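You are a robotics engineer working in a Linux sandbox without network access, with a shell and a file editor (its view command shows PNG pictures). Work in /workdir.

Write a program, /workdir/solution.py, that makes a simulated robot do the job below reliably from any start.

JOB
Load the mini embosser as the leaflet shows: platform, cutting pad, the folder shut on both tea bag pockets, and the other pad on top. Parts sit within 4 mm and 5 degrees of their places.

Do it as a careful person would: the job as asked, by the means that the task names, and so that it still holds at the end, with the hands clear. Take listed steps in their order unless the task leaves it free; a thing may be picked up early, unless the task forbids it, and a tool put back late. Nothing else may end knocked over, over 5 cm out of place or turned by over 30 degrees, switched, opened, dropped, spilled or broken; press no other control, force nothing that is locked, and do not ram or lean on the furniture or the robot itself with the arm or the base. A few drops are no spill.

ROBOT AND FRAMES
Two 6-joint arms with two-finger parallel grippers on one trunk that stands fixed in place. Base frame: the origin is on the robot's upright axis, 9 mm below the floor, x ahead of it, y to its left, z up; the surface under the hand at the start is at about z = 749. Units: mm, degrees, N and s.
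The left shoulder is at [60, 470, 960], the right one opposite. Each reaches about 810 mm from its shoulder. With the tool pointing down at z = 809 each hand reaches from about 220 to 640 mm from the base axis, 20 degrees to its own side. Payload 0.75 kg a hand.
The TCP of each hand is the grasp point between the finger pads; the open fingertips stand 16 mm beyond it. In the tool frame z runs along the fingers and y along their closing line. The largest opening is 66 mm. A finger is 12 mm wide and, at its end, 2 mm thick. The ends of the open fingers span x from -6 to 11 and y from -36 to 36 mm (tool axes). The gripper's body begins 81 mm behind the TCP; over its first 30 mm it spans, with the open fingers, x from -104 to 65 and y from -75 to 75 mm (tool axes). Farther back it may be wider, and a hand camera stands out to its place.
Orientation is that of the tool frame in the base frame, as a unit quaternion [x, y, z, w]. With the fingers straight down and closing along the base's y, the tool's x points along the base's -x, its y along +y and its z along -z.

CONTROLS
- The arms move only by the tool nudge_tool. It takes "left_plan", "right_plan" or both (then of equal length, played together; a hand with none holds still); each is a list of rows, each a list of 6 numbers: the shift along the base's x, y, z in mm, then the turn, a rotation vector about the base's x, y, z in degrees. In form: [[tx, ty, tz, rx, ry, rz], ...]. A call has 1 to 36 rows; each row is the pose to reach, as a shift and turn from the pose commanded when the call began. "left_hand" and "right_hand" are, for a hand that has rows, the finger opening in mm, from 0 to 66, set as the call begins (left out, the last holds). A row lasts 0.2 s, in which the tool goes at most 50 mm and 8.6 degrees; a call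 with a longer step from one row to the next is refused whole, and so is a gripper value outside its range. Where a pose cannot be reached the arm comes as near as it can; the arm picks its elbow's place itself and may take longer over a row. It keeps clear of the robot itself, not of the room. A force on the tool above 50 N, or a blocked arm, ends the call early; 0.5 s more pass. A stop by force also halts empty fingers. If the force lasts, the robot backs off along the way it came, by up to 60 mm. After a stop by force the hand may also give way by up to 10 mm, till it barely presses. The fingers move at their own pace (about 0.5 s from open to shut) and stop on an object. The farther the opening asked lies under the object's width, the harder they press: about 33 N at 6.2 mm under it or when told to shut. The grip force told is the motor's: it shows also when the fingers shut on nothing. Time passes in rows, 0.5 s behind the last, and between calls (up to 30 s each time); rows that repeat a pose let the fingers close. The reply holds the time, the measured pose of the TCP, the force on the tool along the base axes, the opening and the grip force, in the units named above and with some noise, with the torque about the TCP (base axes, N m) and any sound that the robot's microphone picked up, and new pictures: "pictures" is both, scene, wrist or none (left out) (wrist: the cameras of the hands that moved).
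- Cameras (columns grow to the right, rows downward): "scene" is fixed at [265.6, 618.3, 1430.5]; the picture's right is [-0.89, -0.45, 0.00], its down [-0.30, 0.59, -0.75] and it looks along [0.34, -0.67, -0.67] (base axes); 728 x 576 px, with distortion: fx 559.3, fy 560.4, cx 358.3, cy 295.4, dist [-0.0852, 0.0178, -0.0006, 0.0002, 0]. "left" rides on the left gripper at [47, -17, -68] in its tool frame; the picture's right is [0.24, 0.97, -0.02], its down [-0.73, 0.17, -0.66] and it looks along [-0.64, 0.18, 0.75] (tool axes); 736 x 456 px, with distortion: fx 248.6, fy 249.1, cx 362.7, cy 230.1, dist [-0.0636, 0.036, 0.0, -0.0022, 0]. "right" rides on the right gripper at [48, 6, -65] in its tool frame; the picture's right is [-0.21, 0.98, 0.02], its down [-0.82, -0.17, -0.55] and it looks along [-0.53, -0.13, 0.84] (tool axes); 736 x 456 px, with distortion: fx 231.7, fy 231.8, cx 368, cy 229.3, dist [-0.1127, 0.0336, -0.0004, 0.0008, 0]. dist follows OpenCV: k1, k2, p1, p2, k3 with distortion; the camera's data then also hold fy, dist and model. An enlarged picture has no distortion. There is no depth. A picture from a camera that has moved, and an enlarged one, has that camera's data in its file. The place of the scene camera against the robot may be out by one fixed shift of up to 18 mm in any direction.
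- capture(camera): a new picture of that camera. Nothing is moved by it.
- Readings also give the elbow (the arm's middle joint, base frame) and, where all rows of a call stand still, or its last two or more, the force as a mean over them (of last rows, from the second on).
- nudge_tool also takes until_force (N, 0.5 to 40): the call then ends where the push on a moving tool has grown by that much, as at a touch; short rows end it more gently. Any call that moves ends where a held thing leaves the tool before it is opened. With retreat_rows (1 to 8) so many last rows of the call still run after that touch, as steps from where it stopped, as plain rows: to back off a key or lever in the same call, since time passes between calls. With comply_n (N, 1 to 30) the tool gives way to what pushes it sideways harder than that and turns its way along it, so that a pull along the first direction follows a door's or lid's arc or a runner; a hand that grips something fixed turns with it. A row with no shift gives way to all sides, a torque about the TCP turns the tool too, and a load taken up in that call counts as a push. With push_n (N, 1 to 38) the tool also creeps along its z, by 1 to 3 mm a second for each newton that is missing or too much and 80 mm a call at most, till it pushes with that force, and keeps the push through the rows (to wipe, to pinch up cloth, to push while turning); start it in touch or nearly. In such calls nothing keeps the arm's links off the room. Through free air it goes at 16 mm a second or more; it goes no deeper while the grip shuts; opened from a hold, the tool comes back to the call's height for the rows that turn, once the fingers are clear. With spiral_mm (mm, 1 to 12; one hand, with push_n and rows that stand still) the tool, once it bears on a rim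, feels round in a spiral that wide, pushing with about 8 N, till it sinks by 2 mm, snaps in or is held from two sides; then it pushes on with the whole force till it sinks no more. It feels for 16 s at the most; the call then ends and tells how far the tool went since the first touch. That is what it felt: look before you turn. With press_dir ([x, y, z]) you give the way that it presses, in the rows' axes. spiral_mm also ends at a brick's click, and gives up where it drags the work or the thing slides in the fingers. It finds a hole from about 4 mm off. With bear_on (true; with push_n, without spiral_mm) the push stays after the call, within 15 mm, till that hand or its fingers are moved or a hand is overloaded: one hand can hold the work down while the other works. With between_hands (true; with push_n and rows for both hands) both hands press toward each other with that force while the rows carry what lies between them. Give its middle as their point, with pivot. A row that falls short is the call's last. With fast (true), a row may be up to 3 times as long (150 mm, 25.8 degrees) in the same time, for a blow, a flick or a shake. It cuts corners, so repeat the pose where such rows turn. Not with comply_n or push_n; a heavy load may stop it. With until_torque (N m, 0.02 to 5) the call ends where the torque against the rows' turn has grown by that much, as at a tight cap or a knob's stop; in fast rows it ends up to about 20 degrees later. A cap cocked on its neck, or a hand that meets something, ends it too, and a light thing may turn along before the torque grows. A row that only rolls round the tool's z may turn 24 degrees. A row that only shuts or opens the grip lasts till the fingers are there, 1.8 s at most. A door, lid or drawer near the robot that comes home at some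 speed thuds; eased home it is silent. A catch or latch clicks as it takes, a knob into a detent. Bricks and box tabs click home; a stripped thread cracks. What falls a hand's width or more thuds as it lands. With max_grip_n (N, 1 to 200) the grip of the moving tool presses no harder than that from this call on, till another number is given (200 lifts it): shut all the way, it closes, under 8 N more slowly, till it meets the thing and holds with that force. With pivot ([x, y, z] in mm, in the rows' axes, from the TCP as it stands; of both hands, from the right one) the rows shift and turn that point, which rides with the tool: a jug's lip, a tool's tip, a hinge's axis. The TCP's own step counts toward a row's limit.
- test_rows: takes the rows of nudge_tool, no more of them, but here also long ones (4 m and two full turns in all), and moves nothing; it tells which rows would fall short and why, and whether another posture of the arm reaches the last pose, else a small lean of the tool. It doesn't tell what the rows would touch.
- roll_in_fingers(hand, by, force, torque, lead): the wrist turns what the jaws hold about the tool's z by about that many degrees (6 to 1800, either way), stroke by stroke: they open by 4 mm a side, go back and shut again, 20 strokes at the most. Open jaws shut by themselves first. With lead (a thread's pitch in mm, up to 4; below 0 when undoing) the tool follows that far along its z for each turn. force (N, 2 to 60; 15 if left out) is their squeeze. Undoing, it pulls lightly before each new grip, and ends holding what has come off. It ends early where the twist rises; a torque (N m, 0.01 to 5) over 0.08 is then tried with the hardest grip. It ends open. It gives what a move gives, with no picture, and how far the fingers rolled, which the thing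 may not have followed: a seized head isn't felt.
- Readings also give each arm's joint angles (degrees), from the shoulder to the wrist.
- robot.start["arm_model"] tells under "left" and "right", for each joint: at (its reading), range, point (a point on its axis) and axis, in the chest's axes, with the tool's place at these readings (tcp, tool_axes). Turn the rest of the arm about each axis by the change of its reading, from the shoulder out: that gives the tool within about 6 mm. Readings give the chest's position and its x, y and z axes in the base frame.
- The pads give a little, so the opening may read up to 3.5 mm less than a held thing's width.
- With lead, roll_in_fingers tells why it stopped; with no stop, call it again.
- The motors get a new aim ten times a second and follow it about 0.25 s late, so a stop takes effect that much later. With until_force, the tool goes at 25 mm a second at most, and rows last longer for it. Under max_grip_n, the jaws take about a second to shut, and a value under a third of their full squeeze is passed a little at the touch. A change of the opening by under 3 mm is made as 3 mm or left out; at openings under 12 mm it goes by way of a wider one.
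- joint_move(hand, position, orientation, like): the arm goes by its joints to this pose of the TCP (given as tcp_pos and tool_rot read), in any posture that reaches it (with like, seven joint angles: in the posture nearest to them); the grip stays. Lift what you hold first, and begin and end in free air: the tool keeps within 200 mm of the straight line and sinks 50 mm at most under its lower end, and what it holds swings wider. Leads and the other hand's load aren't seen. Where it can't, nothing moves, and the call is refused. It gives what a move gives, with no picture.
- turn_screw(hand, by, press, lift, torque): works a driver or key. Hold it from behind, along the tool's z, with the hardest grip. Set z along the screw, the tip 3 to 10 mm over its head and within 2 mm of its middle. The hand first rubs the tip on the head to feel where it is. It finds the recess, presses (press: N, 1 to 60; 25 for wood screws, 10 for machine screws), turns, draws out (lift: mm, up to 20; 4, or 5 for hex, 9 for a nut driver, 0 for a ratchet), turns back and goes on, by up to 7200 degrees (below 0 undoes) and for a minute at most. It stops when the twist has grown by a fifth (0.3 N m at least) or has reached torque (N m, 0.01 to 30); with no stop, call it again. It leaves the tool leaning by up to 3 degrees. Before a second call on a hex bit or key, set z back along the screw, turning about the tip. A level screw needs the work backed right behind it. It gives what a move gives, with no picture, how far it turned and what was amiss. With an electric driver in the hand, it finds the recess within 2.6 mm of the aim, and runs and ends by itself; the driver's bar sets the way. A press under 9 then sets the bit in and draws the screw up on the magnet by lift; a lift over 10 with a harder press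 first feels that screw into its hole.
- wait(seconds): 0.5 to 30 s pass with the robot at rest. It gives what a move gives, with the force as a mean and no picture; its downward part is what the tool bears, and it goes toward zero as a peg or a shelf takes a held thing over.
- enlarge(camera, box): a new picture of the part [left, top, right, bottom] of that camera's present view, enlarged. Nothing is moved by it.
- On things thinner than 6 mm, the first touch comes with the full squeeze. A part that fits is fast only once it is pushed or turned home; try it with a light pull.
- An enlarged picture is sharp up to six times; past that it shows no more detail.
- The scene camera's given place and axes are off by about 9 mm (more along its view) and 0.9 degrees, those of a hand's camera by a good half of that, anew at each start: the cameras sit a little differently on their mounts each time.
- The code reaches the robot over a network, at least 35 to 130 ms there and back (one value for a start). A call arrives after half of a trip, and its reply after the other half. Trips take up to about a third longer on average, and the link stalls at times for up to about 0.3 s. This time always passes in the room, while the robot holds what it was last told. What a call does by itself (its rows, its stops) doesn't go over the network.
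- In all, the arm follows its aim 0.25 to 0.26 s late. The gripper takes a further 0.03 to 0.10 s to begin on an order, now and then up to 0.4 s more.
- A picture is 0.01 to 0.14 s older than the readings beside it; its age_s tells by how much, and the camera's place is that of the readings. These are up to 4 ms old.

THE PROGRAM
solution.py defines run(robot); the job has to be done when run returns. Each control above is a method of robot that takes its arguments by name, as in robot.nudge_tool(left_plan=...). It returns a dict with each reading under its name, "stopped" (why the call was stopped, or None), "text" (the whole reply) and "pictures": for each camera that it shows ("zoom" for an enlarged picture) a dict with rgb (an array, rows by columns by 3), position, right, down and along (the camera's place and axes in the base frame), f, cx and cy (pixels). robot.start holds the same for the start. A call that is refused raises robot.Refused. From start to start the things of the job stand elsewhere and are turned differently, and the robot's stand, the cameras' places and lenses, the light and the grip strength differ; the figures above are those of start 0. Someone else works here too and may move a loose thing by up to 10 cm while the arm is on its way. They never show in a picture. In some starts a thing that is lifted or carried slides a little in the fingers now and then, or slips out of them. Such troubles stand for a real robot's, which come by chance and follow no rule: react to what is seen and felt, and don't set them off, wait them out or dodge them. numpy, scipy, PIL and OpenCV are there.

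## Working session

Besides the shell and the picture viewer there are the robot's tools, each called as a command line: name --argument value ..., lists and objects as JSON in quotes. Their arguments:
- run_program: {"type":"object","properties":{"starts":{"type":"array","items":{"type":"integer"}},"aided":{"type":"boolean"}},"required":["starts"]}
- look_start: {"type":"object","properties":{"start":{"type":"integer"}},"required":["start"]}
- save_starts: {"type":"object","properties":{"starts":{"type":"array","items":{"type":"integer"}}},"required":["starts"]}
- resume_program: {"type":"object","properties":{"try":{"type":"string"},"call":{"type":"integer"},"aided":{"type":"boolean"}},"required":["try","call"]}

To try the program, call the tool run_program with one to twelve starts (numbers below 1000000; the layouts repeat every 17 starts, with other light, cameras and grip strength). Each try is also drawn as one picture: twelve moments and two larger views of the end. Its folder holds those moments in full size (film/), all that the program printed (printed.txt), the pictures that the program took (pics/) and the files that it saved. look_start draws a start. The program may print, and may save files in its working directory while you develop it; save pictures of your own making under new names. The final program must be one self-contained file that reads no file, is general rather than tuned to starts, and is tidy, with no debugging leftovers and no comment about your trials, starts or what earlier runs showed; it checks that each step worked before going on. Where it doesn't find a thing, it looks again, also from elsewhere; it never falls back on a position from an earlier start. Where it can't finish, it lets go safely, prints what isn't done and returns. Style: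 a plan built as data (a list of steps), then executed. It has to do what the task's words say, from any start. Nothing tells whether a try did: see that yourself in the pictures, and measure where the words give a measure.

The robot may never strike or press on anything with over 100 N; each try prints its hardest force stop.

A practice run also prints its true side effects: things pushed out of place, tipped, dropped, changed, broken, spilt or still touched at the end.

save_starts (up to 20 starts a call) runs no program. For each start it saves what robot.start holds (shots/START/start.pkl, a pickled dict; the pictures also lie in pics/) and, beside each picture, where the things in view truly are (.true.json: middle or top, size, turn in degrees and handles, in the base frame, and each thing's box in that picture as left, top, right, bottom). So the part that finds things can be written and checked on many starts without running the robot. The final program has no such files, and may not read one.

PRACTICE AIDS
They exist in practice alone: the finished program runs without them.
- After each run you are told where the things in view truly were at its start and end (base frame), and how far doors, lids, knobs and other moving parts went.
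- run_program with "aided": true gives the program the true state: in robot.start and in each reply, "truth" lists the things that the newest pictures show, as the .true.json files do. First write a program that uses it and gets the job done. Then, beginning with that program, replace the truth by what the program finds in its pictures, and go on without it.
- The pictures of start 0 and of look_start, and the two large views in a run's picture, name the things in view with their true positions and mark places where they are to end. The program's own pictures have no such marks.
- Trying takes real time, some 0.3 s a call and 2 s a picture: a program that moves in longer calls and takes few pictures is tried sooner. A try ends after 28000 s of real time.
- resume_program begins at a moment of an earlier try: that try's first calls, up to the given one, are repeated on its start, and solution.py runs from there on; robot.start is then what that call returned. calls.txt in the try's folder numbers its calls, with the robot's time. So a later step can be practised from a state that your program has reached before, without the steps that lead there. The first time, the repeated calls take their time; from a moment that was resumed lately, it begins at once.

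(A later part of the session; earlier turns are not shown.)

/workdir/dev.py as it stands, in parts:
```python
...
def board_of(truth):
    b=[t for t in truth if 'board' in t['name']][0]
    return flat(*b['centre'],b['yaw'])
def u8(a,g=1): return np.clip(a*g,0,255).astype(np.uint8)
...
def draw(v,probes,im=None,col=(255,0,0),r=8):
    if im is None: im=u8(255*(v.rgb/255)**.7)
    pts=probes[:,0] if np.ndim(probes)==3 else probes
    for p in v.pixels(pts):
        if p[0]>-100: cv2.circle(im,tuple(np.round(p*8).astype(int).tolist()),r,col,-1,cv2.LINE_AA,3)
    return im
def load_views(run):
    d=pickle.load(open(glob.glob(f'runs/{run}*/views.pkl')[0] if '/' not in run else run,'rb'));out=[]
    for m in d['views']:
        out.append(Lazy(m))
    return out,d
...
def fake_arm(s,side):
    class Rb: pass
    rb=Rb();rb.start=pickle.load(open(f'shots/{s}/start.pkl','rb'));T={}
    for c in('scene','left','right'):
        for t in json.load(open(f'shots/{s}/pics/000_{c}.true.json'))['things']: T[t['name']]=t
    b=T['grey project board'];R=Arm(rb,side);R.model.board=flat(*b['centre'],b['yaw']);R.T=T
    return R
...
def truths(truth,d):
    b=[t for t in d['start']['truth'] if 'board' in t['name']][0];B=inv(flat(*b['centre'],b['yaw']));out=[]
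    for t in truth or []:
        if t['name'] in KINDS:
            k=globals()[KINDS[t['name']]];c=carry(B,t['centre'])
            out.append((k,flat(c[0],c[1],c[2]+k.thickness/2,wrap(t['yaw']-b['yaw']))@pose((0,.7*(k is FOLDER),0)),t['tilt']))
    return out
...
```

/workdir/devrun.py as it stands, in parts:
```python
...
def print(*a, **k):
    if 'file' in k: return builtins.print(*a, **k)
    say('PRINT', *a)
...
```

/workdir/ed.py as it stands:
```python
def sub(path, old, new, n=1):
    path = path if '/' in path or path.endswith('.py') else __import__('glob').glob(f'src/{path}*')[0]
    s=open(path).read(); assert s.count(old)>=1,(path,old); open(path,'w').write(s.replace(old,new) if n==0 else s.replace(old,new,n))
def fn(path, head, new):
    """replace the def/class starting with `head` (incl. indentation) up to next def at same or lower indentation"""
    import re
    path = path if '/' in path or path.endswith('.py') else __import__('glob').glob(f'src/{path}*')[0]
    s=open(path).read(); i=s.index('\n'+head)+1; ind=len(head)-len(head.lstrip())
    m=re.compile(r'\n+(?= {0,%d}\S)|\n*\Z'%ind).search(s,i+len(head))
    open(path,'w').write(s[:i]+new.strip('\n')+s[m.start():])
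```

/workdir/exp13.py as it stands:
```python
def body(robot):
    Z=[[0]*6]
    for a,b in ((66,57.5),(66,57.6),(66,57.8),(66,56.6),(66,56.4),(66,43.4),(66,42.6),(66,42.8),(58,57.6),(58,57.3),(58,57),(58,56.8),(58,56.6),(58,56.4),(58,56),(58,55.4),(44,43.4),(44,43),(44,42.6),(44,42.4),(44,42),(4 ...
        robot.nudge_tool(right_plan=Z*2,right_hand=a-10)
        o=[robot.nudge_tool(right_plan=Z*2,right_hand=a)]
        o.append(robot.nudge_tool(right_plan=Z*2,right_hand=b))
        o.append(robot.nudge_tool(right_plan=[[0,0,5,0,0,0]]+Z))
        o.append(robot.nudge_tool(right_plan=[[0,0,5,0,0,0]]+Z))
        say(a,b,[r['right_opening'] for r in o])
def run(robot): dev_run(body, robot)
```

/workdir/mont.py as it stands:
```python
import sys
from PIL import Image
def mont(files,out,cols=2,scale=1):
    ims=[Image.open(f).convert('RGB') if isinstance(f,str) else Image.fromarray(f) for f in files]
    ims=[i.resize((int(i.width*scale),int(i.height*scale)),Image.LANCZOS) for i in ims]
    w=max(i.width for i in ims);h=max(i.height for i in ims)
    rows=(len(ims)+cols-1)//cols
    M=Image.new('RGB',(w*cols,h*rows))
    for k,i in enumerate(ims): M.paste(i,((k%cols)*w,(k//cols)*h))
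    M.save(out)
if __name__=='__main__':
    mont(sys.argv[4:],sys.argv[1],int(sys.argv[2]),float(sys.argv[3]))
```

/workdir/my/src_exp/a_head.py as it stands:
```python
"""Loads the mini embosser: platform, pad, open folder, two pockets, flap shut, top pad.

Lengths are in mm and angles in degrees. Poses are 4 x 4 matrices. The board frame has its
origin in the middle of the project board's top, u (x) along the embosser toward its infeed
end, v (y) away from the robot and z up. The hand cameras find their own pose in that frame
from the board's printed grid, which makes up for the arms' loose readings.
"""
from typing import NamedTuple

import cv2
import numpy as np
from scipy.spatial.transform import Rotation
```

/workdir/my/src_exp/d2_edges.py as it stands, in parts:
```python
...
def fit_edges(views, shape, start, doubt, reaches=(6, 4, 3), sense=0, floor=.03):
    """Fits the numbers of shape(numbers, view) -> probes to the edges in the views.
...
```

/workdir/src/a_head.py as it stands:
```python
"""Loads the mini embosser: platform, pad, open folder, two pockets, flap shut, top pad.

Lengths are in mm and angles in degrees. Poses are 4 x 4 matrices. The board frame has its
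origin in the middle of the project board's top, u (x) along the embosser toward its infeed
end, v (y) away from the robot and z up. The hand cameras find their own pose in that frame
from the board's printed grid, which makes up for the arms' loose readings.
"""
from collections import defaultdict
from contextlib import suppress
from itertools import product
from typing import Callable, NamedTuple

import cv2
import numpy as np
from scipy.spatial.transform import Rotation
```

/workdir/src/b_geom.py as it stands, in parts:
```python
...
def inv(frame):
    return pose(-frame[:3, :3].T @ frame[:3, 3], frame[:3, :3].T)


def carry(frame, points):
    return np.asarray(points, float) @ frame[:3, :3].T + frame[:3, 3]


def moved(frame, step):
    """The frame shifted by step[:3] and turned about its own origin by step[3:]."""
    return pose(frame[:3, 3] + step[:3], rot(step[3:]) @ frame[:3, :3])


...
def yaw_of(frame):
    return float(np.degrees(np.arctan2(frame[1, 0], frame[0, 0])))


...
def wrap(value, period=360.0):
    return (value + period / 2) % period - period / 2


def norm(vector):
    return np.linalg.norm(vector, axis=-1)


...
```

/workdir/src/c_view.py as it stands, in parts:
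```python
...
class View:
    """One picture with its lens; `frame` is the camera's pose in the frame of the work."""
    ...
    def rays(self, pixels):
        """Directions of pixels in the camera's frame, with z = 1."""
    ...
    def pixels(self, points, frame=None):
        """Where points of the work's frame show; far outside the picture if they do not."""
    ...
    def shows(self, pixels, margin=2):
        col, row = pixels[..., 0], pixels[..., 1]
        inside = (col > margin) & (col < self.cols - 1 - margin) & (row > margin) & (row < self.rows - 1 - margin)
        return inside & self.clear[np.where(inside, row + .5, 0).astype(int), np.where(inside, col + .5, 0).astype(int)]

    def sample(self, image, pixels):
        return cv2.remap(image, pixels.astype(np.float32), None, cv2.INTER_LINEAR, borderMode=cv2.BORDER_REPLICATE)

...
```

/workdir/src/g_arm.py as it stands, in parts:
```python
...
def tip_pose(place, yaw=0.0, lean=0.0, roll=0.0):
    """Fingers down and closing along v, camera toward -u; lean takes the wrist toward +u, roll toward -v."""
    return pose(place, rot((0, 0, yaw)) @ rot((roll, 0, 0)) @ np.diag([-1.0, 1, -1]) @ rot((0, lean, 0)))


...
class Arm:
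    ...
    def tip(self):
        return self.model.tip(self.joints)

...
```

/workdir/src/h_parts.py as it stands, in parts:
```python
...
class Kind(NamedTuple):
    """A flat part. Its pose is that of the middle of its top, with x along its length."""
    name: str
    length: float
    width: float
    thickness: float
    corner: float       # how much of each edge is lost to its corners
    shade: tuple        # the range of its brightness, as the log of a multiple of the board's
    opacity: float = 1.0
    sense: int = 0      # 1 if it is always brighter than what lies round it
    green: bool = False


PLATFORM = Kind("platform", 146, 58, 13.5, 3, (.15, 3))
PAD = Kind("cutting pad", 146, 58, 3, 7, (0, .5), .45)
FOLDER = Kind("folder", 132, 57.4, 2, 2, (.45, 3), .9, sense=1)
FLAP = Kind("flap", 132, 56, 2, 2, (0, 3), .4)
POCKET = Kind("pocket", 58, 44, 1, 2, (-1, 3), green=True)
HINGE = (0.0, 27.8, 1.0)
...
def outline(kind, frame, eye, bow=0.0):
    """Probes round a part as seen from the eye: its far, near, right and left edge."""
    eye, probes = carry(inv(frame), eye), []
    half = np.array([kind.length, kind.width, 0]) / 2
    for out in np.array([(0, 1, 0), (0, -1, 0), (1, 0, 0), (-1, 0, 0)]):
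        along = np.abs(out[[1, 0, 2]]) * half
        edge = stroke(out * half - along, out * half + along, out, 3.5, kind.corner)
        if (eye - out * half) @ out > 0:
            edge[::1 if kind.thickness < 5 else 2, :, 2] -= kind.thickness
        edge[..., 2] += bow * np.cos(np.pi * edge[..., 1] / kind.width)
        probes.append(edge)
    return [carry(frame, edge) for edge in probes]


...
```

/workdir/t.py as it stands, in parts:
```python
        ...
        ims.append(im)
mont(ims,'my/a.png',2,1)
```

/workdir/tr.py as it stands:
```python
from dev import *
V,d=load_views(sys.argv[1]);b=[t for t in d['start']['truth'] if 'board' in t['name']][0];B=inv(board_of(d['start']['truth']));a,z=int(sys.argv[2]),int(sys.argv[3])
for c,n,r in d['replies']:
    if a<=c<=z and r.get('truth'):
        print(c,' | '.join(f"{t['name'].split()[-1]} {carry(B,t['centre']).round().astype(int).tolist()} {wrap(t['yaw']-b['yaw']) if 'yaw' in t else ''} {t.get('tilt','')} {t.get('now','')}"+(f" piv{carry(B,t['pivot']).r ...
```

```bash
cd /workdir && for s in 5 1 0; do echo == $s; grep -v checkpoint runs/034_start$s/dev.txt | cut -c1-150 | sed 's/  */ /g; s/\. / /g'; done
```

```text
== 5
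[28] took platform [226.7 83 13.1] -2.7 t0 TRUE[226 84 7.] -2.0 t0 open 57.3 31.5 held [ 9.9 0 -4.46] end [15 75 43.7] 0.0 t0
[29] hand [-0.1 0 0.1] droop 0.2 [227.6 81.7 30.9] -2.5 t0 TRUE[226 82 25.] -2.0 t1 
[30] hand [-1.7 0 1.6] droop 3.4 [180.9 75.4 52.8] -0.0 t0 TRUE[178 75 48.] 0.0 t0 
[33] hand [ 1.3 0 -1.1] droop 1.0 [14 75.4 52.8] -0.2 t0 TRUE[12 74 47.] 0.0 t0 
[38] CHECK platform (19, 38) [13.4 74.4 43.6] 0.2 t0 TRUE[13 74 37.] 0.0 t0 
[39] PRINT a cutting pad on the platform: the cutting pad lies where it cannot be taken
[46] CHECK cutting pad (38, 46) None TRUE[220 4 11.] -1.0 t0 
[47] PRINT a cutting pad on the platform: the cutting pad lies where it cannot be taken
[54] CHECK cutting pad (38, 54) None TRUE[220 4 11.] -1.0 t0 
[55] PRINT a cutting pad on the platform: the cutting pad lies where it cannot be taken
[62] CHECK cutting pad (38, 62) None TRUE[220 4 11.] -1.0 t0 
[63] PRINT a cutting pad on the platform: the cutting pad lies where it cannot be taken
[70] CHECK cutting pad (38, 70) None TRUE[220 4 11.] -1.0 t0 
[70] PRINT Stopped, as it did not work in several attempts Not done: a cutting pad on the platform; the open folder on the pad; the inner pocket in t
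[71] cpu 26.083762554000003
== 1
[28] took platform [250.3 106.8 13.7] -0.2 t0 TRUE[252 107 7.] 0.0 t0 open 57.1 32.3 held [11.57 0 -3.64] end [15 75 43.7] 0.0 t0
[29] hand [-0.7 0 -0 ] droop 0.2 [251 105.1 29.2] -0.1 t0 TRUE[251 103 23.] 0.0 t1 
[30] hand [-0.3 0 -0.1] droop 0.6 [181.2 74.9 55.8] 0.1 t0 TRUE[181 74 50.] 0.0 t0 
[32] hand [-0.2 0 0.2] droop 0.6 [15.6 74.7 51.7] -0.0 t0 TRUE[15 74 46.] 0.0 t1 
[37] CHECK platform (20, 37) [13.8 75.4 43.8] 0.1 t0 TRUE[14 76 37.] 0.0 t0 
[46] took cutting pad [219.9 -99.6 13.1] 1.0 t0 TRUE[220 -99 11.] 0.0 t0 open 57.8 0.1 held [-0.11 0 -3.13] end [15 75 46.7] 0.0 t0
[47] hand [2.2 0 0 ] droop 1.2 [ 218.1 -100.2 33.6] 1.1 t1 TRUE[220 -99 12.] 0.0 t0 
[48] hand [-3.4 0 0 ] droop 0.7 [39.8 0.2 65.5] 0.2 t0 TRUE[220 3 12.] -1.0 t0 
[62] CHECK cutting pad (37, 62) None TRUE[220 3 12.] -1.0 t0 
[70] took cutting pad [192.7 -97.9 11.6] 0.6 t0 TRUE[220 -98 12.] 0.0 t0 open 58.0 3.4 held [-1.08 0 -3.38] end [15 75 46.7] 0.0 t0
[71] PRINT a cutting pad on the platform: the cutting pad is not in the hand
[80] CHECK cutting pad (37, 80) None TRUE[220 3 12.] -1.0 t0 
[84] PRINT a cutting pad on the platform: the cutting pad is no longer where it was
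[91] CHECK cutting pad (37, 91) None TRUE[220 3 12.] -1.0 t0 
[95] PRINT a cutting pad on the platform: the cutting pad is no longer where it was
[102] CHECK cutting pad (37, 102) None TRUE[220 3 12.] -1.0 t0 
[102] PRINT Stopped, as it did not work in several attempts Not done: a cutting pad on the platform; the open folder on the pad; the inner pocket in 
[103] cpu 28.353867402
== 0
[32] took platform [287.1 99.8 12.6] -175.2 t0 TRUE[289 99 9.] -176.0 t0 open 57.0 32.3 held [-4.79 0 -4.86] end [255 80 13.5] 0.0 t
[33] hand [-2.1 0 -0.1] droop 1.8 [285.2 99.1 28.4] -175.1 t1 TRUE[289 97 25.] -176.0 t1 
[37] hand [ 1.8 0 -2.5] droop 0.2 [254 79.4 23.9] 0.1 t0 TRUE[255 77 18.] 0.0 t0 
[50] took platform [255.1 79.5 13 ] 0.1 t0 TRUE[256 79 7.] -1.0 t0 open 57.0 32.2 held [10.1 0 -3.07] end [15 75 43.7] 0.0 t0
[51] hand [-0.1 0 0 ] droop 0.2 [254.9 78.4 29 ] 0.4 t0 TRUE[256 76 23.] 0.0 t0 
[52] hand [-0.2 0 0.1] droop 0.5 [180.2 75.3 55.4] 0.1 t0 TRUE[181 74 50.] 0.0 t0 
[55] hand [-0.1 0 -0 ] droop 0.5 [14.9 74.7 50.9] 0.0 t0 TRUE[16 75 45.] 0.0 t0 
[61] CHECK platform (20, 61) [14.5 75.2 43.7] 0.2 t0 TRUE[16 76 37.] 0.0 t0 
[71] took cutting pad [220.6 -99.8 11.7] 0.9 t0 TRUE[ 221 -104 10.] 1.0 t0 open 57.7 2.8 held [ 0.78 0 -4.67] end [15 75 46.7] 0.0 t0
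[72] hand [-6.1 0 0 ] droop 6.9 [227.4 -99.5 32 ] 0.9 t0 TRUE[ 221 -102 27.] 1.0 t1 
[73] hand [-1.9 0 0 ] droop 2.7 [38 -0.6 72.9] 0.1 t0 TRUE[30 -1 67.] 0.0 t1 
[81] CHECK cutting pad (61, 81) [ 9.5 75 46.7] 0.8 t0 TRUE[10 75 45.] 0.0 t0 
[91] took cutting pad [ 9.5 75 46.7] 0.8 t0 TRUE[10 76 45.] 0.0 t0 open 58.0 3.9 held [-0.13 0 0.94] end [15 75 46.7] 0.0 t0
[92] hand [2.5 0 0 ] droop 2.9 [ 7.2 75.3 54.8] 0.7 t0 TRUE[11 76 50.] 0.0 t0 
[99] CHECK cutting pad (61, 99) [16.5 75.5 46.7] 0.0 t0 TRUE[18 75 45.] 0.0 t0 
[108] pinch left 1.2 TRUE[-224 -171 64.] t 180.0
[108] scooped [-235.3 -116.7 14.5] -178.2 t0 -> [-225.6 -118.7 78.2] -176.6 t25 TRUE[-224 -115 76.] -176.0 t26 
[111] pinch left 1.2 TRUE[-54 -79 87.] t 180.0
[117] pinch right 0.9 [-54.7 -80.1 91.2] -92.2 t80 TRUE[-54 -78 87.] t 179.1
[122] pinch right 0.9 [-58.7 -60.2 91.5] 0.3 t45 TRUE[-63 -59 92.] t 180.0
[123] pinch right 0.9 [-58.7 -60.2 91.5] 0.3 t45 TRUE[-63 -59 92.] t 180.0
[124] PRINT the open folder on the pad: the folder does not hang open in the right hand
[133] CHECK folder (99, 133) None TRUE[-119 -63 1.] 1.0 t0 
[144] !! stopped in row 3 (left hand): the force on the tool passed its limit at 50 N (the readings are from after the stop); the commanded pose is no
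[144] PRINT the open folder on the pad: the left arm was stopped: stopped in row 3 (left hand): the force on the tool passed its limit at 50 N (the re
[152] CHECK folder (99, 152) None TRUE[-119 -63 1.] 1.0 t0 
[155] !! None ['heard: thud']
[169] !! stopped in row 3 (left hand): the force on the tool passed its limit at 50 N (the readings are from after the stop); the commanded pose is no
[169] PRINT the open folder on the pad: the left arm was stopped: stopped in row 3 (left hand): the force on the tool passed its limit at 50 N (the re
[177] CHECK folder (99, 177) None TRUE[-119 -64 1.] 1.0 t0 
[194] !! stopped in row 4 (left hand): the force on the tool passed its limit at 50 N (the readings are from after the stop); the commanded pose is no
[194] PRINT the open folder on the pad: the left arm was stopped: stopped in row 4 (left hand): the force on the tool passed its limit at 50 N (the re
[202] CHECK folder (99, 202) None TRUE[-119 -64 1.] 1.0 t0 
[202] PRINT Stopped, as it did not work in several attempts Not done: the open folder on the pad; the inner pocket in the folder; the outer pocket in
[203] cpu 36.051448168
```

```bash
cd /workdir && cat > sh2.py <<'EOF'
from dev import *
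# usage: sh2.py scale cols run:call ...
ims=[];C={}
for a in sys.argv[3:]:
    run,c=a.split(':')
    if run not in C: C[run]=load_views(run)
    V,d=C[run];l=min(V,key=lambda l:abs(l.call-int(c)));v=l()
    im=u8(255*(v.rgb/255)**.7);cv2.putText(im,f'{run[4:]}:{v.call}',(5,28),0,.8,(255,0,0),2);ims.append(im)
mont(ims,'my/a.png',int(sys.argv[2]),float(sys.argv[1]))
EOF
python3 sh2.py 1 2 034_start5:39 034_start1:63 034_start1:47 034_start0:72
```

```text
(no output)
```

View /workdir/my/a.png

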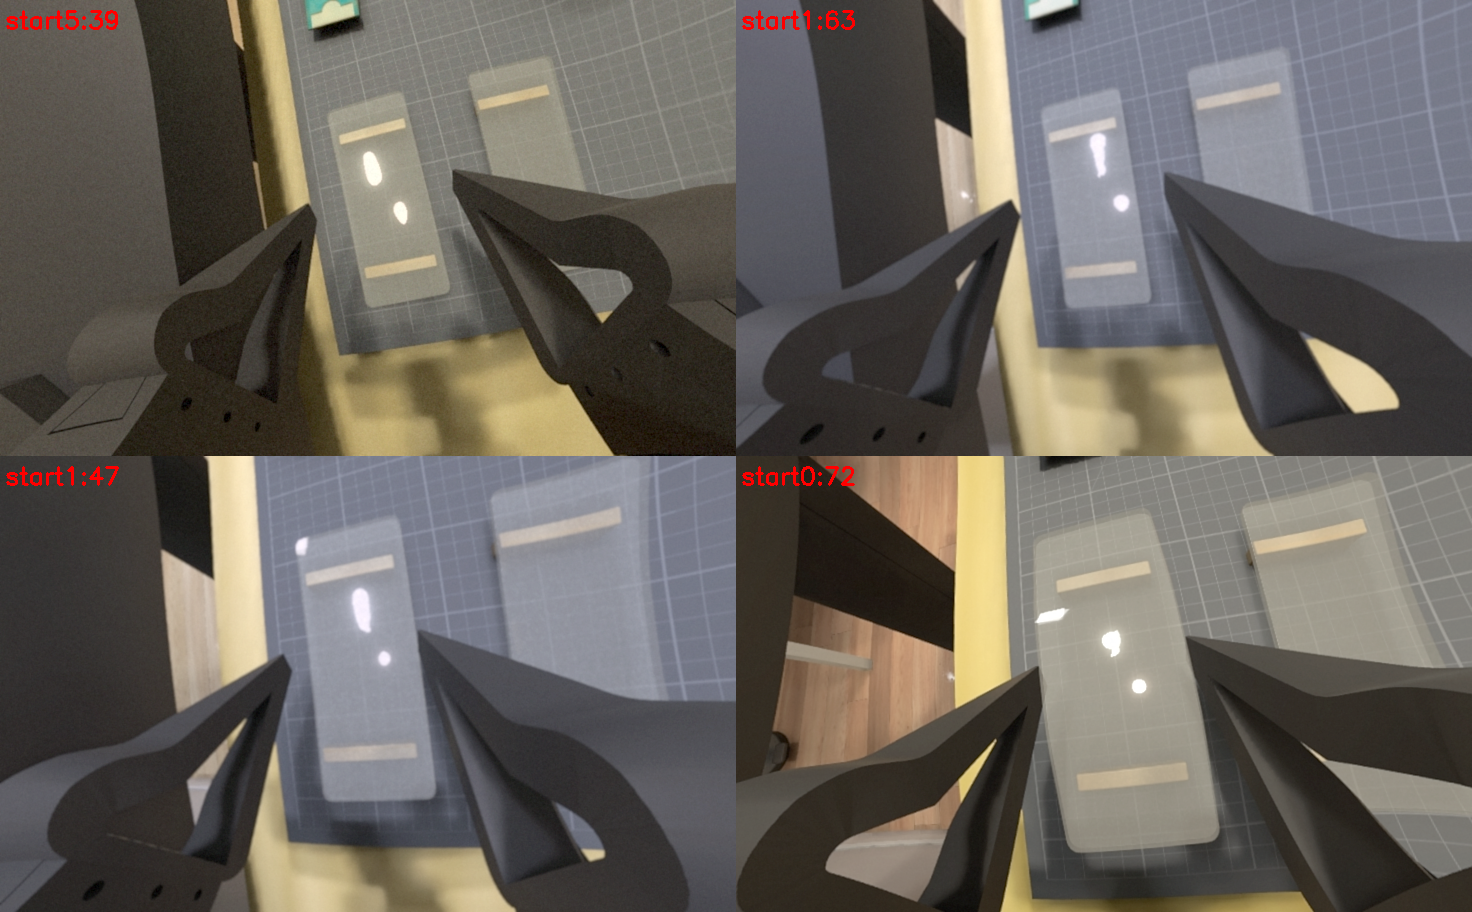

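```bash
cd /workdir && cat > t1.py <<'EOF'
from dev import *
V,d=load_views('034_start1')
print([(c,r['right_opening'],r['right_grip_force']) for c,n,r in d['replies'] if (44<=c<=50 or 69<=c<=72) and 'right_opening' in r])
V,d=load_views('034_start5')
B=board_of(d['start']['truth'])
ims=[]
for l in V:
    if l.call in (17,39,2,6,5):
        v=l();im=u8(255*(v.rgb/255)**.55)
        for z,col in ((790,(255,0,0)),(750,(0,255,0))):
            draw(v,carry(inv(B),[(205,y,z) for y in range(-600,600,10)]),im,col,12)
        cv2.putText(im,f'{v.call}',(5,28),0,.8,(255,0,0),2);ims.append(im)
V,d=load_views('034_start0')
for l in V:
    if l.call in (123,124):
        v=l();ims.append(u8(255*(v.rgb/255)**.7))
mont(ims,'my/a.png',2,.9)
EOF
python3 t1.py
```

```text
[(45, 65.9, 0.0), (46, 57.8, 0.1), (47, 58.0, 0.1), (48, 58.0, 0.0), (49, 58.0, 0.1), (50, 58.0, 0.0), (69, 65.9, 0.0), (70, 58.0, 3.4), (71, 58.0, 3.3), (72, 58.0, 3.2)]
```

View /workdir/my/a.png

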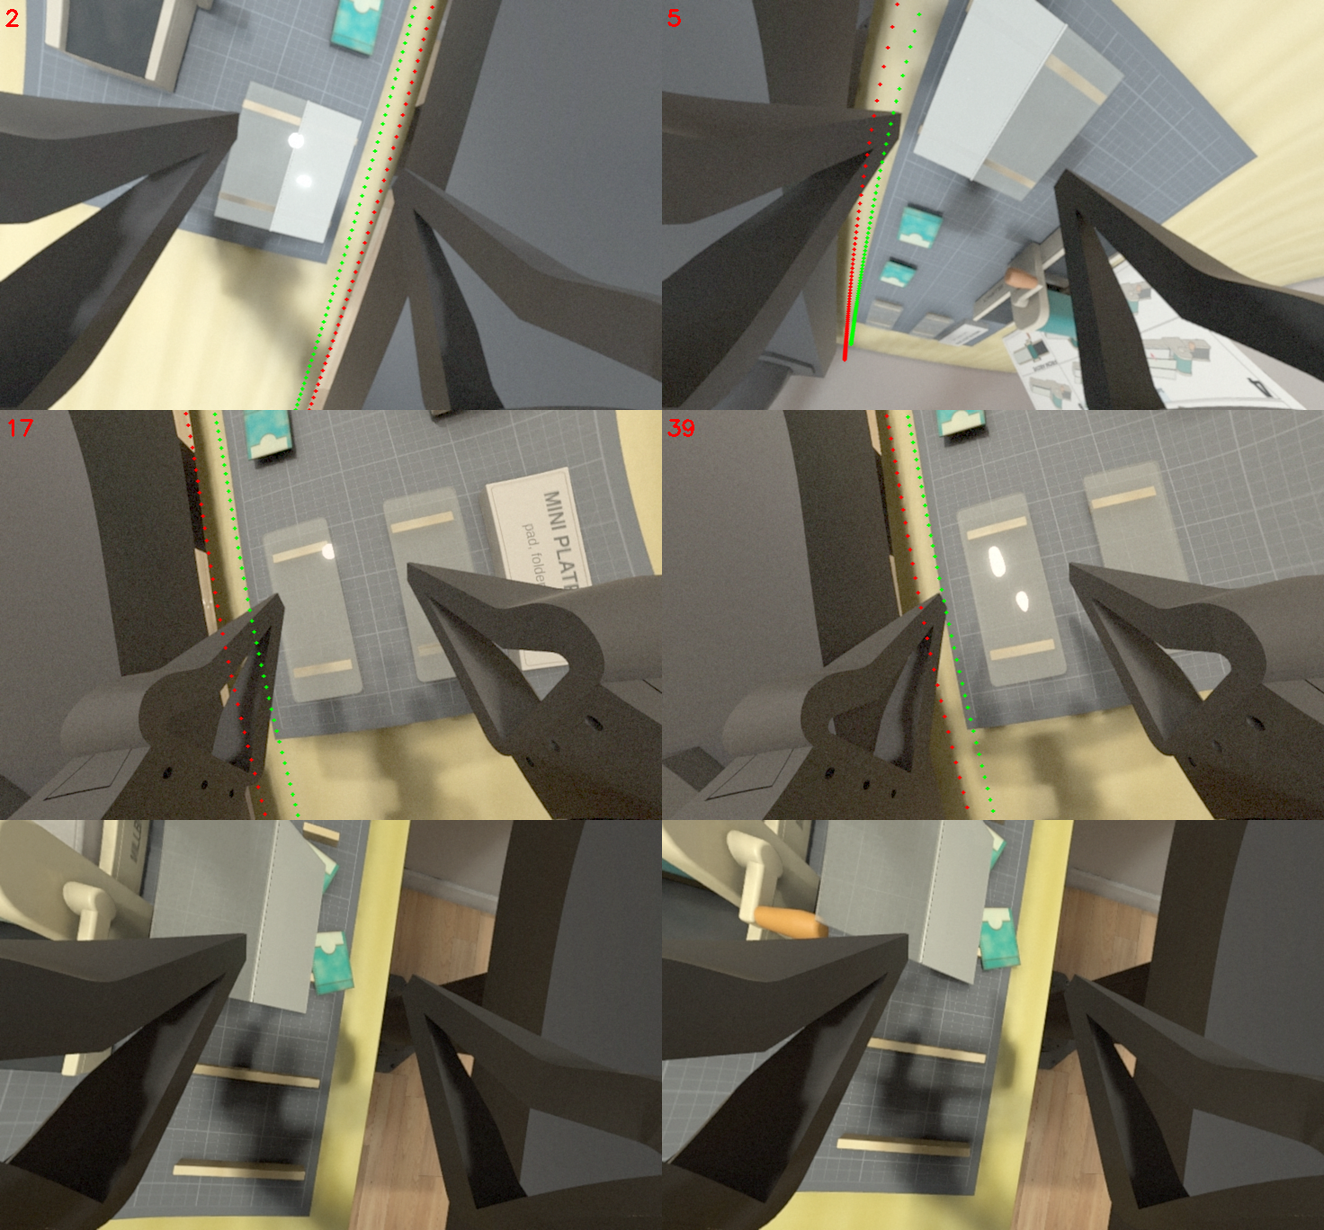

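```bash
cd /workdir && cat > t1.py <<'EOF'
from dev import *
rows=[]
for run,call,pts in (('034_start5',39,[(757-662,2),(789-662,255)]),('034_start5',17,[(78,2),(119,255)]),('034_start5',2,[(507,2),(450,180)]),('034_start0',123,[(556,2),(521,190)])):
    V,d=load_views(run);B=board_of(d['start']['truth']);v=[l for l in V if l.call==call][0]()
    F=B@v.frame;r=v.rays(np.array(pts)/.9)@F[:3,:3].T
    for q in r:
        print(run,call,F[:3,3],[ (F[:3,3]+q*(z-F[2,3])/q[2])[:2].round() for z in (790,810,830,850)])
EOF
python3 t1.py; python3 tr.py 034_start0 99 133 pocket "embossing folder" | cut -c1-200
```

```text
034_start5 39 [ 268.54 -348.54  906.77] [array([  97., -126.]), array([ 126., -164.]), array([ 156., -202.]), array([ 185., -240.])]
034_start5 39 [ 268.54 -348.54  906.77] [array([  86., -335.]), array([ 117., -337.]), array([ 149., -339.]), array([ 180., -342.])]
034_start5 17 [ 303.69 -336.87  912.29] [array([ 111., -107.]), array([ 143., -144.]), array([ 174., -182.]), array([ 206., -220.])]
034_start5 17 [ 303.69 -336.87  912.29] [array([ 102., -323.]), array([ 135., -326.]), array([ 168., -328.]), array([ 201., -330.])]
034_start5 2 [289.53 141.41 962.68] [array([131., -68.]), array([150., -44.]), array([168., -20.]), array([186.,   4.])]
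034_start5 2 [289.53 141.41 962.68] [array([136., 111.]), array([154., 115.]), array([172., 118.]), array([190., 122.])]
034_start0 123 [383.14  94.2  983.54] [array([ 148., -173.]), array([ 172., -145.]), array([ 196., -118.]), array([221., -90.])]
034_start0 123 [383.14  94.2  983.54] [array([145.,  30.]), array([169.,  36.]), array([194.,  43.]), array([219.,  50.])]
99 folder [-235, -114, 13] -179.0 0  | pocket [-76, -109, 10] 5.0 0  | pocket [4, -102, 7] -22.0 12 
100 folder [-235, -114, 13] -179.0 0  | pocket [-76, -109, 10] 5.0 0  | pocket [4, -102, 7] -22.0 12 
101 folder [-235, -114, 13] -179.0 0  | pocket [-76, -109, 10] 5.0 0  | pocket [4, -102, 7] -22.0 12 
102 folder [-235, -114, 13] -179.0 0  | pocket [-76, -109, 10] 5.0 0  | pocket [4, -102, 7] -22.0 12 
103 folder [-235, -114, 13] -179.0 0  | pocket [-76, -109, 10] 5.0 0  | pocket [4, -102, 7] -22.0 12 
104 folder [-235, -114, 13] -179.0 0  | pocket [-76, -109, 10] 5.0 0  | pocket [4, -102, 7] -22.0 12 
105 folder [-235, -114, 13] -179.0 0  | pocket [-76, -109, 10] 5.0 0  | pocket [4, -102, 7] -22.0 12 
106 folder [-233, -114, 13] -179.0 0  | pocket [-76, -109, 10] 5.0 0  | pocket [4, -102, 7] -22.0 12 
107 folder [-228, -117, 21] -180.0 17  | pocket [-76, -109, 10] 5.0 0  | pocket [4, -102, 7] -22.0 12 
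108 folder [-224, -115, 76] -176.0 26  | pocket [-76, -109, 10] 5.0 0  | pocket [4, -102, 7] -22.0 12 
109 folder [-125, -81, 105] -83.0 80  | pocket [-76, -109, 10] 5.0 0  | pocket [4, -102, 7] -22.0 12 
110 folder [-111, -79, 91] -85.0 80  | pocket [-76, -109, 10] 5.0 0  | pocket [4, -102, 7] -22.0 12 
111 folder [-111, -79, 88] -85.0 80  | pocket [-76, -109, 10] 5.0 0  | pocket [4, -102, 7] -22.0 12 
112 folder [-111, -79, 88] -85.0 80  | pocket [-76, -109, 10] 5.0 0  | pocket [4, -102, 7] -22.0 12 
113 folder [-111, -79, 88] -85.0 80  | pocket [-76, -109, 10] 5.0 0  | pocket [4, -102, 7] -22.0 12 
114 folder [-111, -79, 88] -85.0 80  | pocket [-76, -109, 10] 5.0 0  | pocket [4, -102, 7] -22.0 12 
115 folder [-111, -79, 88] -85.0 80  | pocket [-76, -109, 10] 5.0 0  | pocket [4, -102, 7] -22.0 12 
116 folder [-111, -79, 88] -85.0 80  | pocket [-76, -109, 10] 5.0 0  | pocket [4, -102, 7] -22.0 12 
117 folder [-111, -79, 88] -85.0 80  | pocket [-76, -109, 10] 5.0 0  | pocket [4, -102, 7] -22.0 12 
118 folder [-111, -79, 87] -85.0 80  | pocket [-76, -109, 10] 5.0 0  | pocket [4, -102, 7] -22.0 12 
119 folder [-111, -78, 87] -85.0 80  | pocket [-76, -109, 10] 5.0 0  | pocket [4, -102, 7] -22.0 12 
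120 folder [-62, -70, 61] 58.0 77  | pocket [-72, -137, 7] 20.0 17  | pocket [4, -102, 7] -22.0 12 
121 folder [-64, -93, 70] 8.0 61  | pocket [-72, -139, 7] 21.0 17  | pocket [4, -102, 7] -22.0 12 
122 folder [-62, -99, 52] 1.0 45  | pocket [-72, -139, 7] 21.0 17  | pocket [4, -102, 7] -22.0 12 
123 folder [-62, -99, 52] 1.0 45  | pocket [-72, -139, 7] 21.0 17  | pocket [4, -102, 7] -22.0 12 
124 folder [-62, -99, 52] 1.0 45  | pocket [-72, -139, 7] 21.0 17  | pocket [4, -102, 7] -22.0 12 
125 folder [-120, -62, 17] 0.0 28  | pocket [-72, -139, 7] 21.0 17  | pocket [4, -102, 7] -22.0 12 
126 folder [-120, -64, 12] 1.0 9  | pocket [-72, -139, 7] 21.0 17  | pocket [4, -102, 7] -22.0 12 
127 folder [-119, -63, 1] 1.0 0  | pocket [-72, -139, 7] 21.0 17  | pocket [4, -102, 7] -22.0 12 
128 folder [-119, -63, 1] 1.0 0  | pocket [-72, -139, 7] 21.0 17  | pocket [4, -102, 7] -22.0 12 
129 folder [-119, -63, 1] 1.0 0  | pocket [-72, -139, 7] 21.0 17  | pocket [4, -102, 7] -22.0 12 
130 folder [-119, -63, 1] 1.0 0  | pocket [-72, -139, 7] 21.0 17  | pocket [4, -102, 7] -22.0 12 
131 folder [-119, -63, 1] 1.0 0  | pocket [-72, -139, 7] 21.0 17  | pocket [4, -102, 7] -22.0 12 
132 folder [-119, -63, 1] 1.0 0  | pocket [-72, -139, 7] 21.0 17  | pocket [4, -102, 7] -22.0 12 
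133 folder [-119, -63, 1] 1.0 0  | pocket [-72, -139, 7] 21.0 17  | pocket [4, -102, 7] -22.0 12 
```

```bash
cd /workdir && cat > tr.py <<'EOF'
from dev import *
V,d=load_views(sys.argv[1]);b=[t for t in d['start']['truth'] if 'board' in t['name']][0];B=inv(board_of(d['start']['truth']));a,z=int(sys.argv[2]),int(sys.argv[3]);seen=[]
for c,n,r in d['replies']:
    if a<=c<=z and r.get('truth'):
        out=[]
        for t in r['truth']:
            if any(k in t['name'] for k in sys.argv[4:]):
                x=np.r_[t['centre'],t.get('yaw',0),t.get('tilt',0),t.get('now',0)]
                if any(k==t['name'] and np.abs(x-y).max()<1.5 for k,y in seen[-8:]): continue
                seen.append((t['name'],x))
                out.append(f"{t['name'].split()[-1]} {carry(B,t['centre']).round().astype(int).tolist()} {round(wrap(t['yaw']-b['yaw'])) if 'yaw' in t else ''} {t.get('tilt','')} {t.get('now','')}".replace(', ',','))
        if out: print(c,' | '.join(out),end=' ; ')
print()
EOF
python3 tr.py 034_start0 1 99 pocket; cat > t1.py <<'EOF'
from dev import *
V,d=load_views('034_start5');B=board_of(d['start']['truth'])
ims=[]
for l in V:
    if l.call in (17,39,2,7,8,11,15,16):
        v=l();F=B@v.frame;v.frame=F
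        ang=np.arange(5,75,.1);p=F[:3,3]+np.c_[-np.sin(np.radians(ang)),0*ang+(.45 if v.side=='right' else -.45),-np.cos(np.radians(ang))]*100
        px=v.pixels(p);c=v.sample(cv2.blur(v.log,(3,3)),px[None])[0];ok=v.shows(px)
        g=norm(c[8:]-c[:-8])*ok[8:]*ok[:-8]
        pk=[i for i in range(5,len(g)-5) if g[i]>.2 and g[i]==g[max(0,i-12):i+12].max()]
        print(l.call,F[:3,3].round(),[(round(ang[i+4],1),round(F[0,3]-np.tan(np.radians(ang[i+4]))*(F[2,3]-790))) for i in pk][-3:])
EOF
python3 t1.py; python3 -c "
from dev import *
im=cv2.imread('shots/5/pics/000_scene.png')[...,::-1];mont([u8(255*(im/255.)**.6)],'my/a.png',1,1)"
```

```text
1 pocket [-76,-109,10] 5 0  | pocket [39,-110,10] -3 0  ; 74 pocket [4,-102,7] -22 12  ; 
2 [290. 141. 963.] [(np.float64(28.6), 195), (np.float64(30.4), 188), (np.float64(41.3), 138)]
7 [305. 154. 909.] [(np.float64(38.4), 211), (np.float64(42.7), 195), (np.float64(59.8), 100)]
8 [272. 155. 894.] [(np.float64(33.4), 203), (np.float64(37.3), 192), (np.float64(57.9), 106)]
11 [ 319. -306.  972.] [(np.float64(31.0), 209), (np.float64(34.0), 196), (np.float64(45.9), 131)]
15 [ 391. -172.  972.] [(np.float64(41.9), 228), (np.float64(43.7), 217), (np.float64(46.9), 197)]
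16 [ 274. -144.  925.] [(np.float64(35.5), 178), (np.float64(44.7), 140), (np.float64(47.0), 129)]
17 [ 304. -337.  912.] [(np.float64(42.0), 194), (np.float64(52.8), 143), (np.float64(58.6), 103)]
39 [ 269. -349.  907.] [(np.float64(48.4), 137), (np.float64(50.2), 128), (np.float64(52.0), 119)]
```

View /workdir/my/a.png

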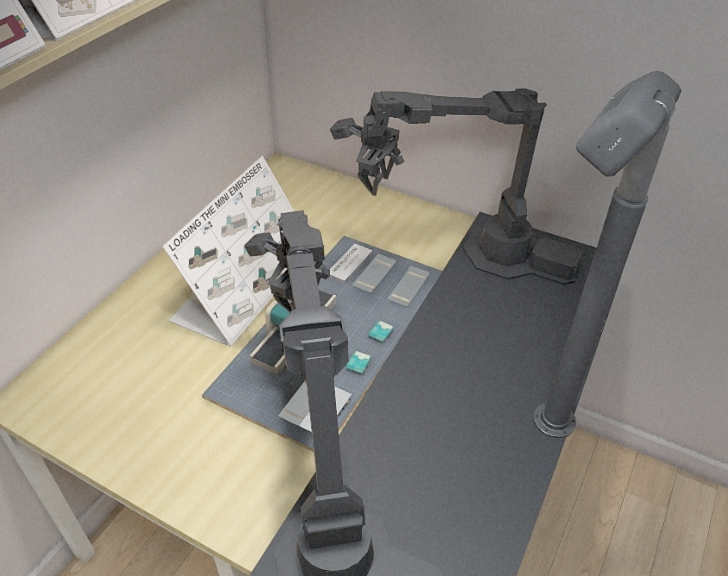

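```bash
cd /workdir && cat > t1.py <<'EOF'
from dev import *
# slab's front edge from the start pictures of the hand cameras
for s in range(17):
    out=[]
    for side in ('left','right'):
        R=fake_arm(s,side);v=View(R.robot.start['pictures'][side]);F=v.frame
        xs=np.arange(120,260,.5);cs=0
        for dy in (-40,-20,0,20,40):
            px=v.pixels(np.c_[xs,0*xs+F[1,3]+dy,0*xs+833]);cs=cs+v.sample(cv2.blur(v.log,(3,3)),px[None])[0]/5
        g=(cs[:-6]-cs[6:]).mean(1);out.append(xs[g.argmax()+3])
    b=R.T['grey project board'];print(s,b['centre'],b['yaw'],out,'gap',b['centre'][0]-np.mean(out))
EOF
python3 t1.py | sed 's/np.float64//g'
python3 - <<'EOF'
from ed import *
sub('h_parts','''    green: bool = False
''','''    green: bool = False
    bends: tuple = (0, 0)       # whether it bends along its length or across it
''')
sub('h_parts','PAD = Kind("cutting pad", 146, 58, 3, 7, (0, .5), .45)','PAD = Kind("cutting pad", 146, 58, 3, 7, (0, .5), .45, bends=(1, 0))')
sub('h_parts','green=True)','green=True, bends=(0, 1))')
sub('h_parts',"edge[..., 2] += bow * np.cos(np.pi * edge[..., 1] / kind.width)","edge[..., 2] -= bow * np.abs(edge[..., :2] / half[:2]) ** 1.6 @ kind.bends")
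EOF
cat > t2.py <<'EOF'
from dev import *
ims=[]
for run,calls,h in (('034_start0',(72,73,92),[(.78,0,-4.67)]*2+[(-.13,0,.94)]),('033_start5',(71,72),[(.16,0,-3.93)]*2),('034_start1',(47,),[(-.11,0,-3.13)])):
    V,d=load_views(run)
    for c,hh in zip(calls,h):
        v=[l for l in V if l.call==c][0]();g=v.tip@inv(tip_pose(hh,0,42))
        T=min([t[1] for t in truths(v.truth,d) if t[0] is PAD],key=lambda f:norm(f[:3,3]-g[:3,3]))
        for sense in (0,1):
            P=lambda st,view: np.vstack(outline(PAD,g@moved(np.eye(4),st[:6]),view.frame[:3,3],st[6]))
            st,e,met,seen=fit_edges([v],P,np.r_[np.zeros(6),10],(6,1,1,2,6,2,5),(16,9,5,3),sense)
            print(run,c,sense,st.round(1),met.sum(),seen.sum(),'true',(inv(g)@T)[:3,3].round(1))
        ims.append(draw(v,P(st,v))[:,150:600])
mont(ims,'my/a.png',3,1)
EOF
python3 t2.py
```

```text
0 [496.0, -43.0, 761.0] -88.0 [(189.0), (186.5)] gap 308.25
1 [396.0, -141.0, 745.0] -93.0 [(208.0), (238.5)] gap 172.75
2 [471.0, -57.0, 751.0] -83.0 [(192.5), (147.0)] gap 301.25
3 [463.0, -101.0, 748.0] -87.0 [(208.0), (162.5)] gap 277.75
4 [463.0, -97.0, 754.0] -89.0 [(218.5), (229.5)] gap 239.0
5 [368.0, -97.0, 743.0] -92.0 [(199.0), (204.5)] gap 166.25
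6 [437.0, -174.0, 751.0] -96.0 [(169.0), (193.5)] gap 255.75
7 [485.0, -88.0, 751.0] -92.0 [(178.5), (241.5)] gap 275.0
8 [495.0, -82.0, 756.0] -88.0 [(150.5), (227.0)] gap 306.25
9 [425.0, -118.0, 754.0] -96.0 [(145.0), (248.5)] gap 228.25
10 [505.0, -13.0, 751.0] -85.0 [(151.0), (183.0)] gap 338.0
11 [460.0, -131.0, 745.0] -93.0 [(154.5), (235.5)] gap 265.0
12 [484.0, -67.0, 756.0] -85.0 [(193.0), (233.0)] gap 271.0
13 [495.0, -49.0, 755.0] -93.0 [(121.5), (234.0)] gap 317.25
14 [472.0, -97.0, 744.0] -96.0 [(185.5), (213.5)] gap 272.5
15 [469.0, -36.0, 750.0] -89.0 [(155.0), (257.0)] gap 263.0
16 [411.0, -76.0, 754.0] -90.0 [(249.0), (254.5)] gap 159.25
034_start0 72 0 [-0.6  0.2  0.7  0.6 -1.1  0.1 10. ] 90 98 true [-0.8 -2.1 -3.5]
034_start0 72 1 [-0.6  0.2  0.6  0.6 -1.1  0.1 10. ] 89 98 true [-0.8 -2.1 -3.5]
034_start0 73 0 [-0.6 -0.   0.3  0.7 -0.1  0.3  8. ] 93 98 true [ 0.  -0.4 -4.4]
034_start0 73 1 [ 3.7  2.5  3.9 -2.5  4.1 -2.2 12.2] 70 99 true [ 0.  -0.4 -4.4]
034_start0 92 0 [ 8.1  1.2  3.7 -1.1  6.2 -1.7  9.7] 82 100 true [ 0.9  0.4 -3.3]
034_start0 92 1 [ 8.3  0.9  3.  -1.1  6.4 -1.9  9. ] 73 100 true [ 0.9  0.4 -3.3]
033_start5 71 0 [-0.8  0.   0.6 -0.9 -0.8 -0.3  9.7] 90 98 true [-0.6 -0.2 -3.8]
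033_start5 71 1 [-0.8  0.   0.6 -0.9 -0.8 -0.3  9.7] 90 98 true [-0.6 -0.2 -3.8]
033_start5 72 0 [-0.8  0.1 -0.  -0.7 -1.  -0.3  9. ] 90 98 true [-1.1 -0.3 -3.5]
033_start5 72 1 [-0.8  0.1  0.  -0.7 -1.  -0.3  9. ] 89 98 true [-1.1 -0.3 -3.5]
034_start1 47 0 [11.8 -0.1  0.4  0.2 11.2  0.3 17.9] 69 99 true [  0.2   1.3 -20.2]
034_start1 47 1 [14.7 -0.2  0.5 -0.2 13.8  0.4 17.7] 64 100 true [  0.2   1.3 -20.2]
```

View /workdir/my/a.png

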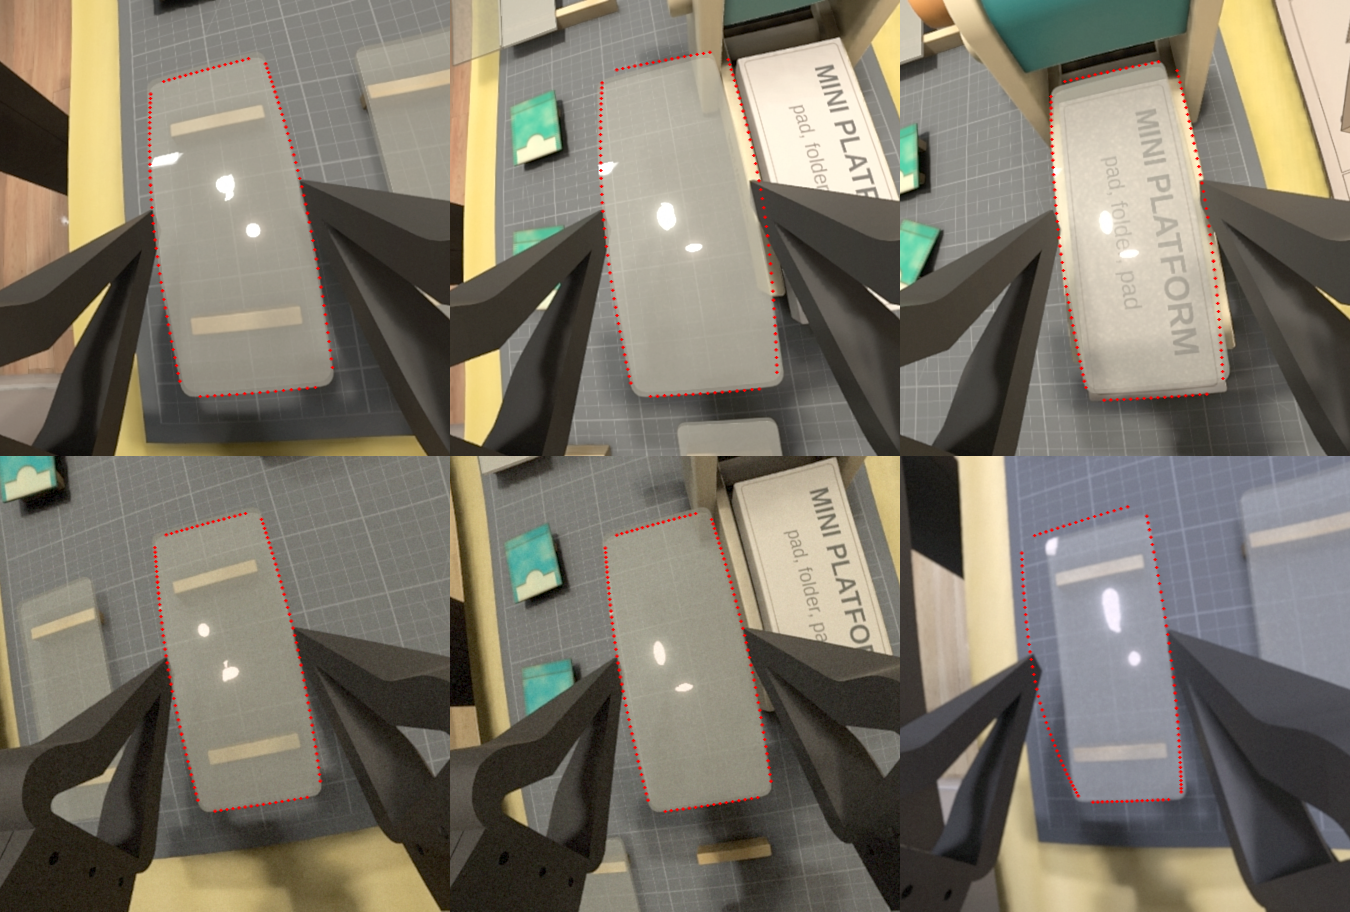

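```bash
cd /workdir && cat > t1.py <<'EOF'
from dev import *
for run in ('034_start5','034_start1','029_start6','033_start3','029_start12','034_start0'):
    V,d=load_views(run);B=board_of(d['start']['truth']);xs=np.arange(120,260,.5);zs=np.arange(740,860,3);S=0
    for l in V[:14]:
        v=l();v.frame=F=B@v.frame;im=cv2.blur(v.log.mean(2),(3,3));X,Z=np.meshgrid(xs,zs)
        for dy in (-60,-30,0,30,60):
            px=v.pixels(np.dstack([X,0*X+F[1,3]+dy,Z]));c=v.sample(im,px);ok=v.shows(px)
            S=S+np.clip((c[:,:-6]-c[:,6:])*ok[:,6:]*ok[:,:-6],0,.25)
    i,j=np.unravel_index(S.argmax(),S.shape);print(run,B[:3,3],yaw_of(B),'edge',xs[j+3],zs[i])
EOF
python3 t1.py
```

```text
034_start5 [368. -97. 743.] -92.0 edge 215.5 740
034_start1 [ 396. -141.  745.] -93.0 edge 250.0 749
029_start6 [ 437. -174.  751.] -96.00000000000001 edge 178.0 836
033_start3 [ 463. -101.  748.] -87.0 edge 178.5 836
029_start12 [484. -67. 756.] -85.0 edge 173.0 833
034_start0 [496. -43. 761.] -88.0 edge 168.5 830
```

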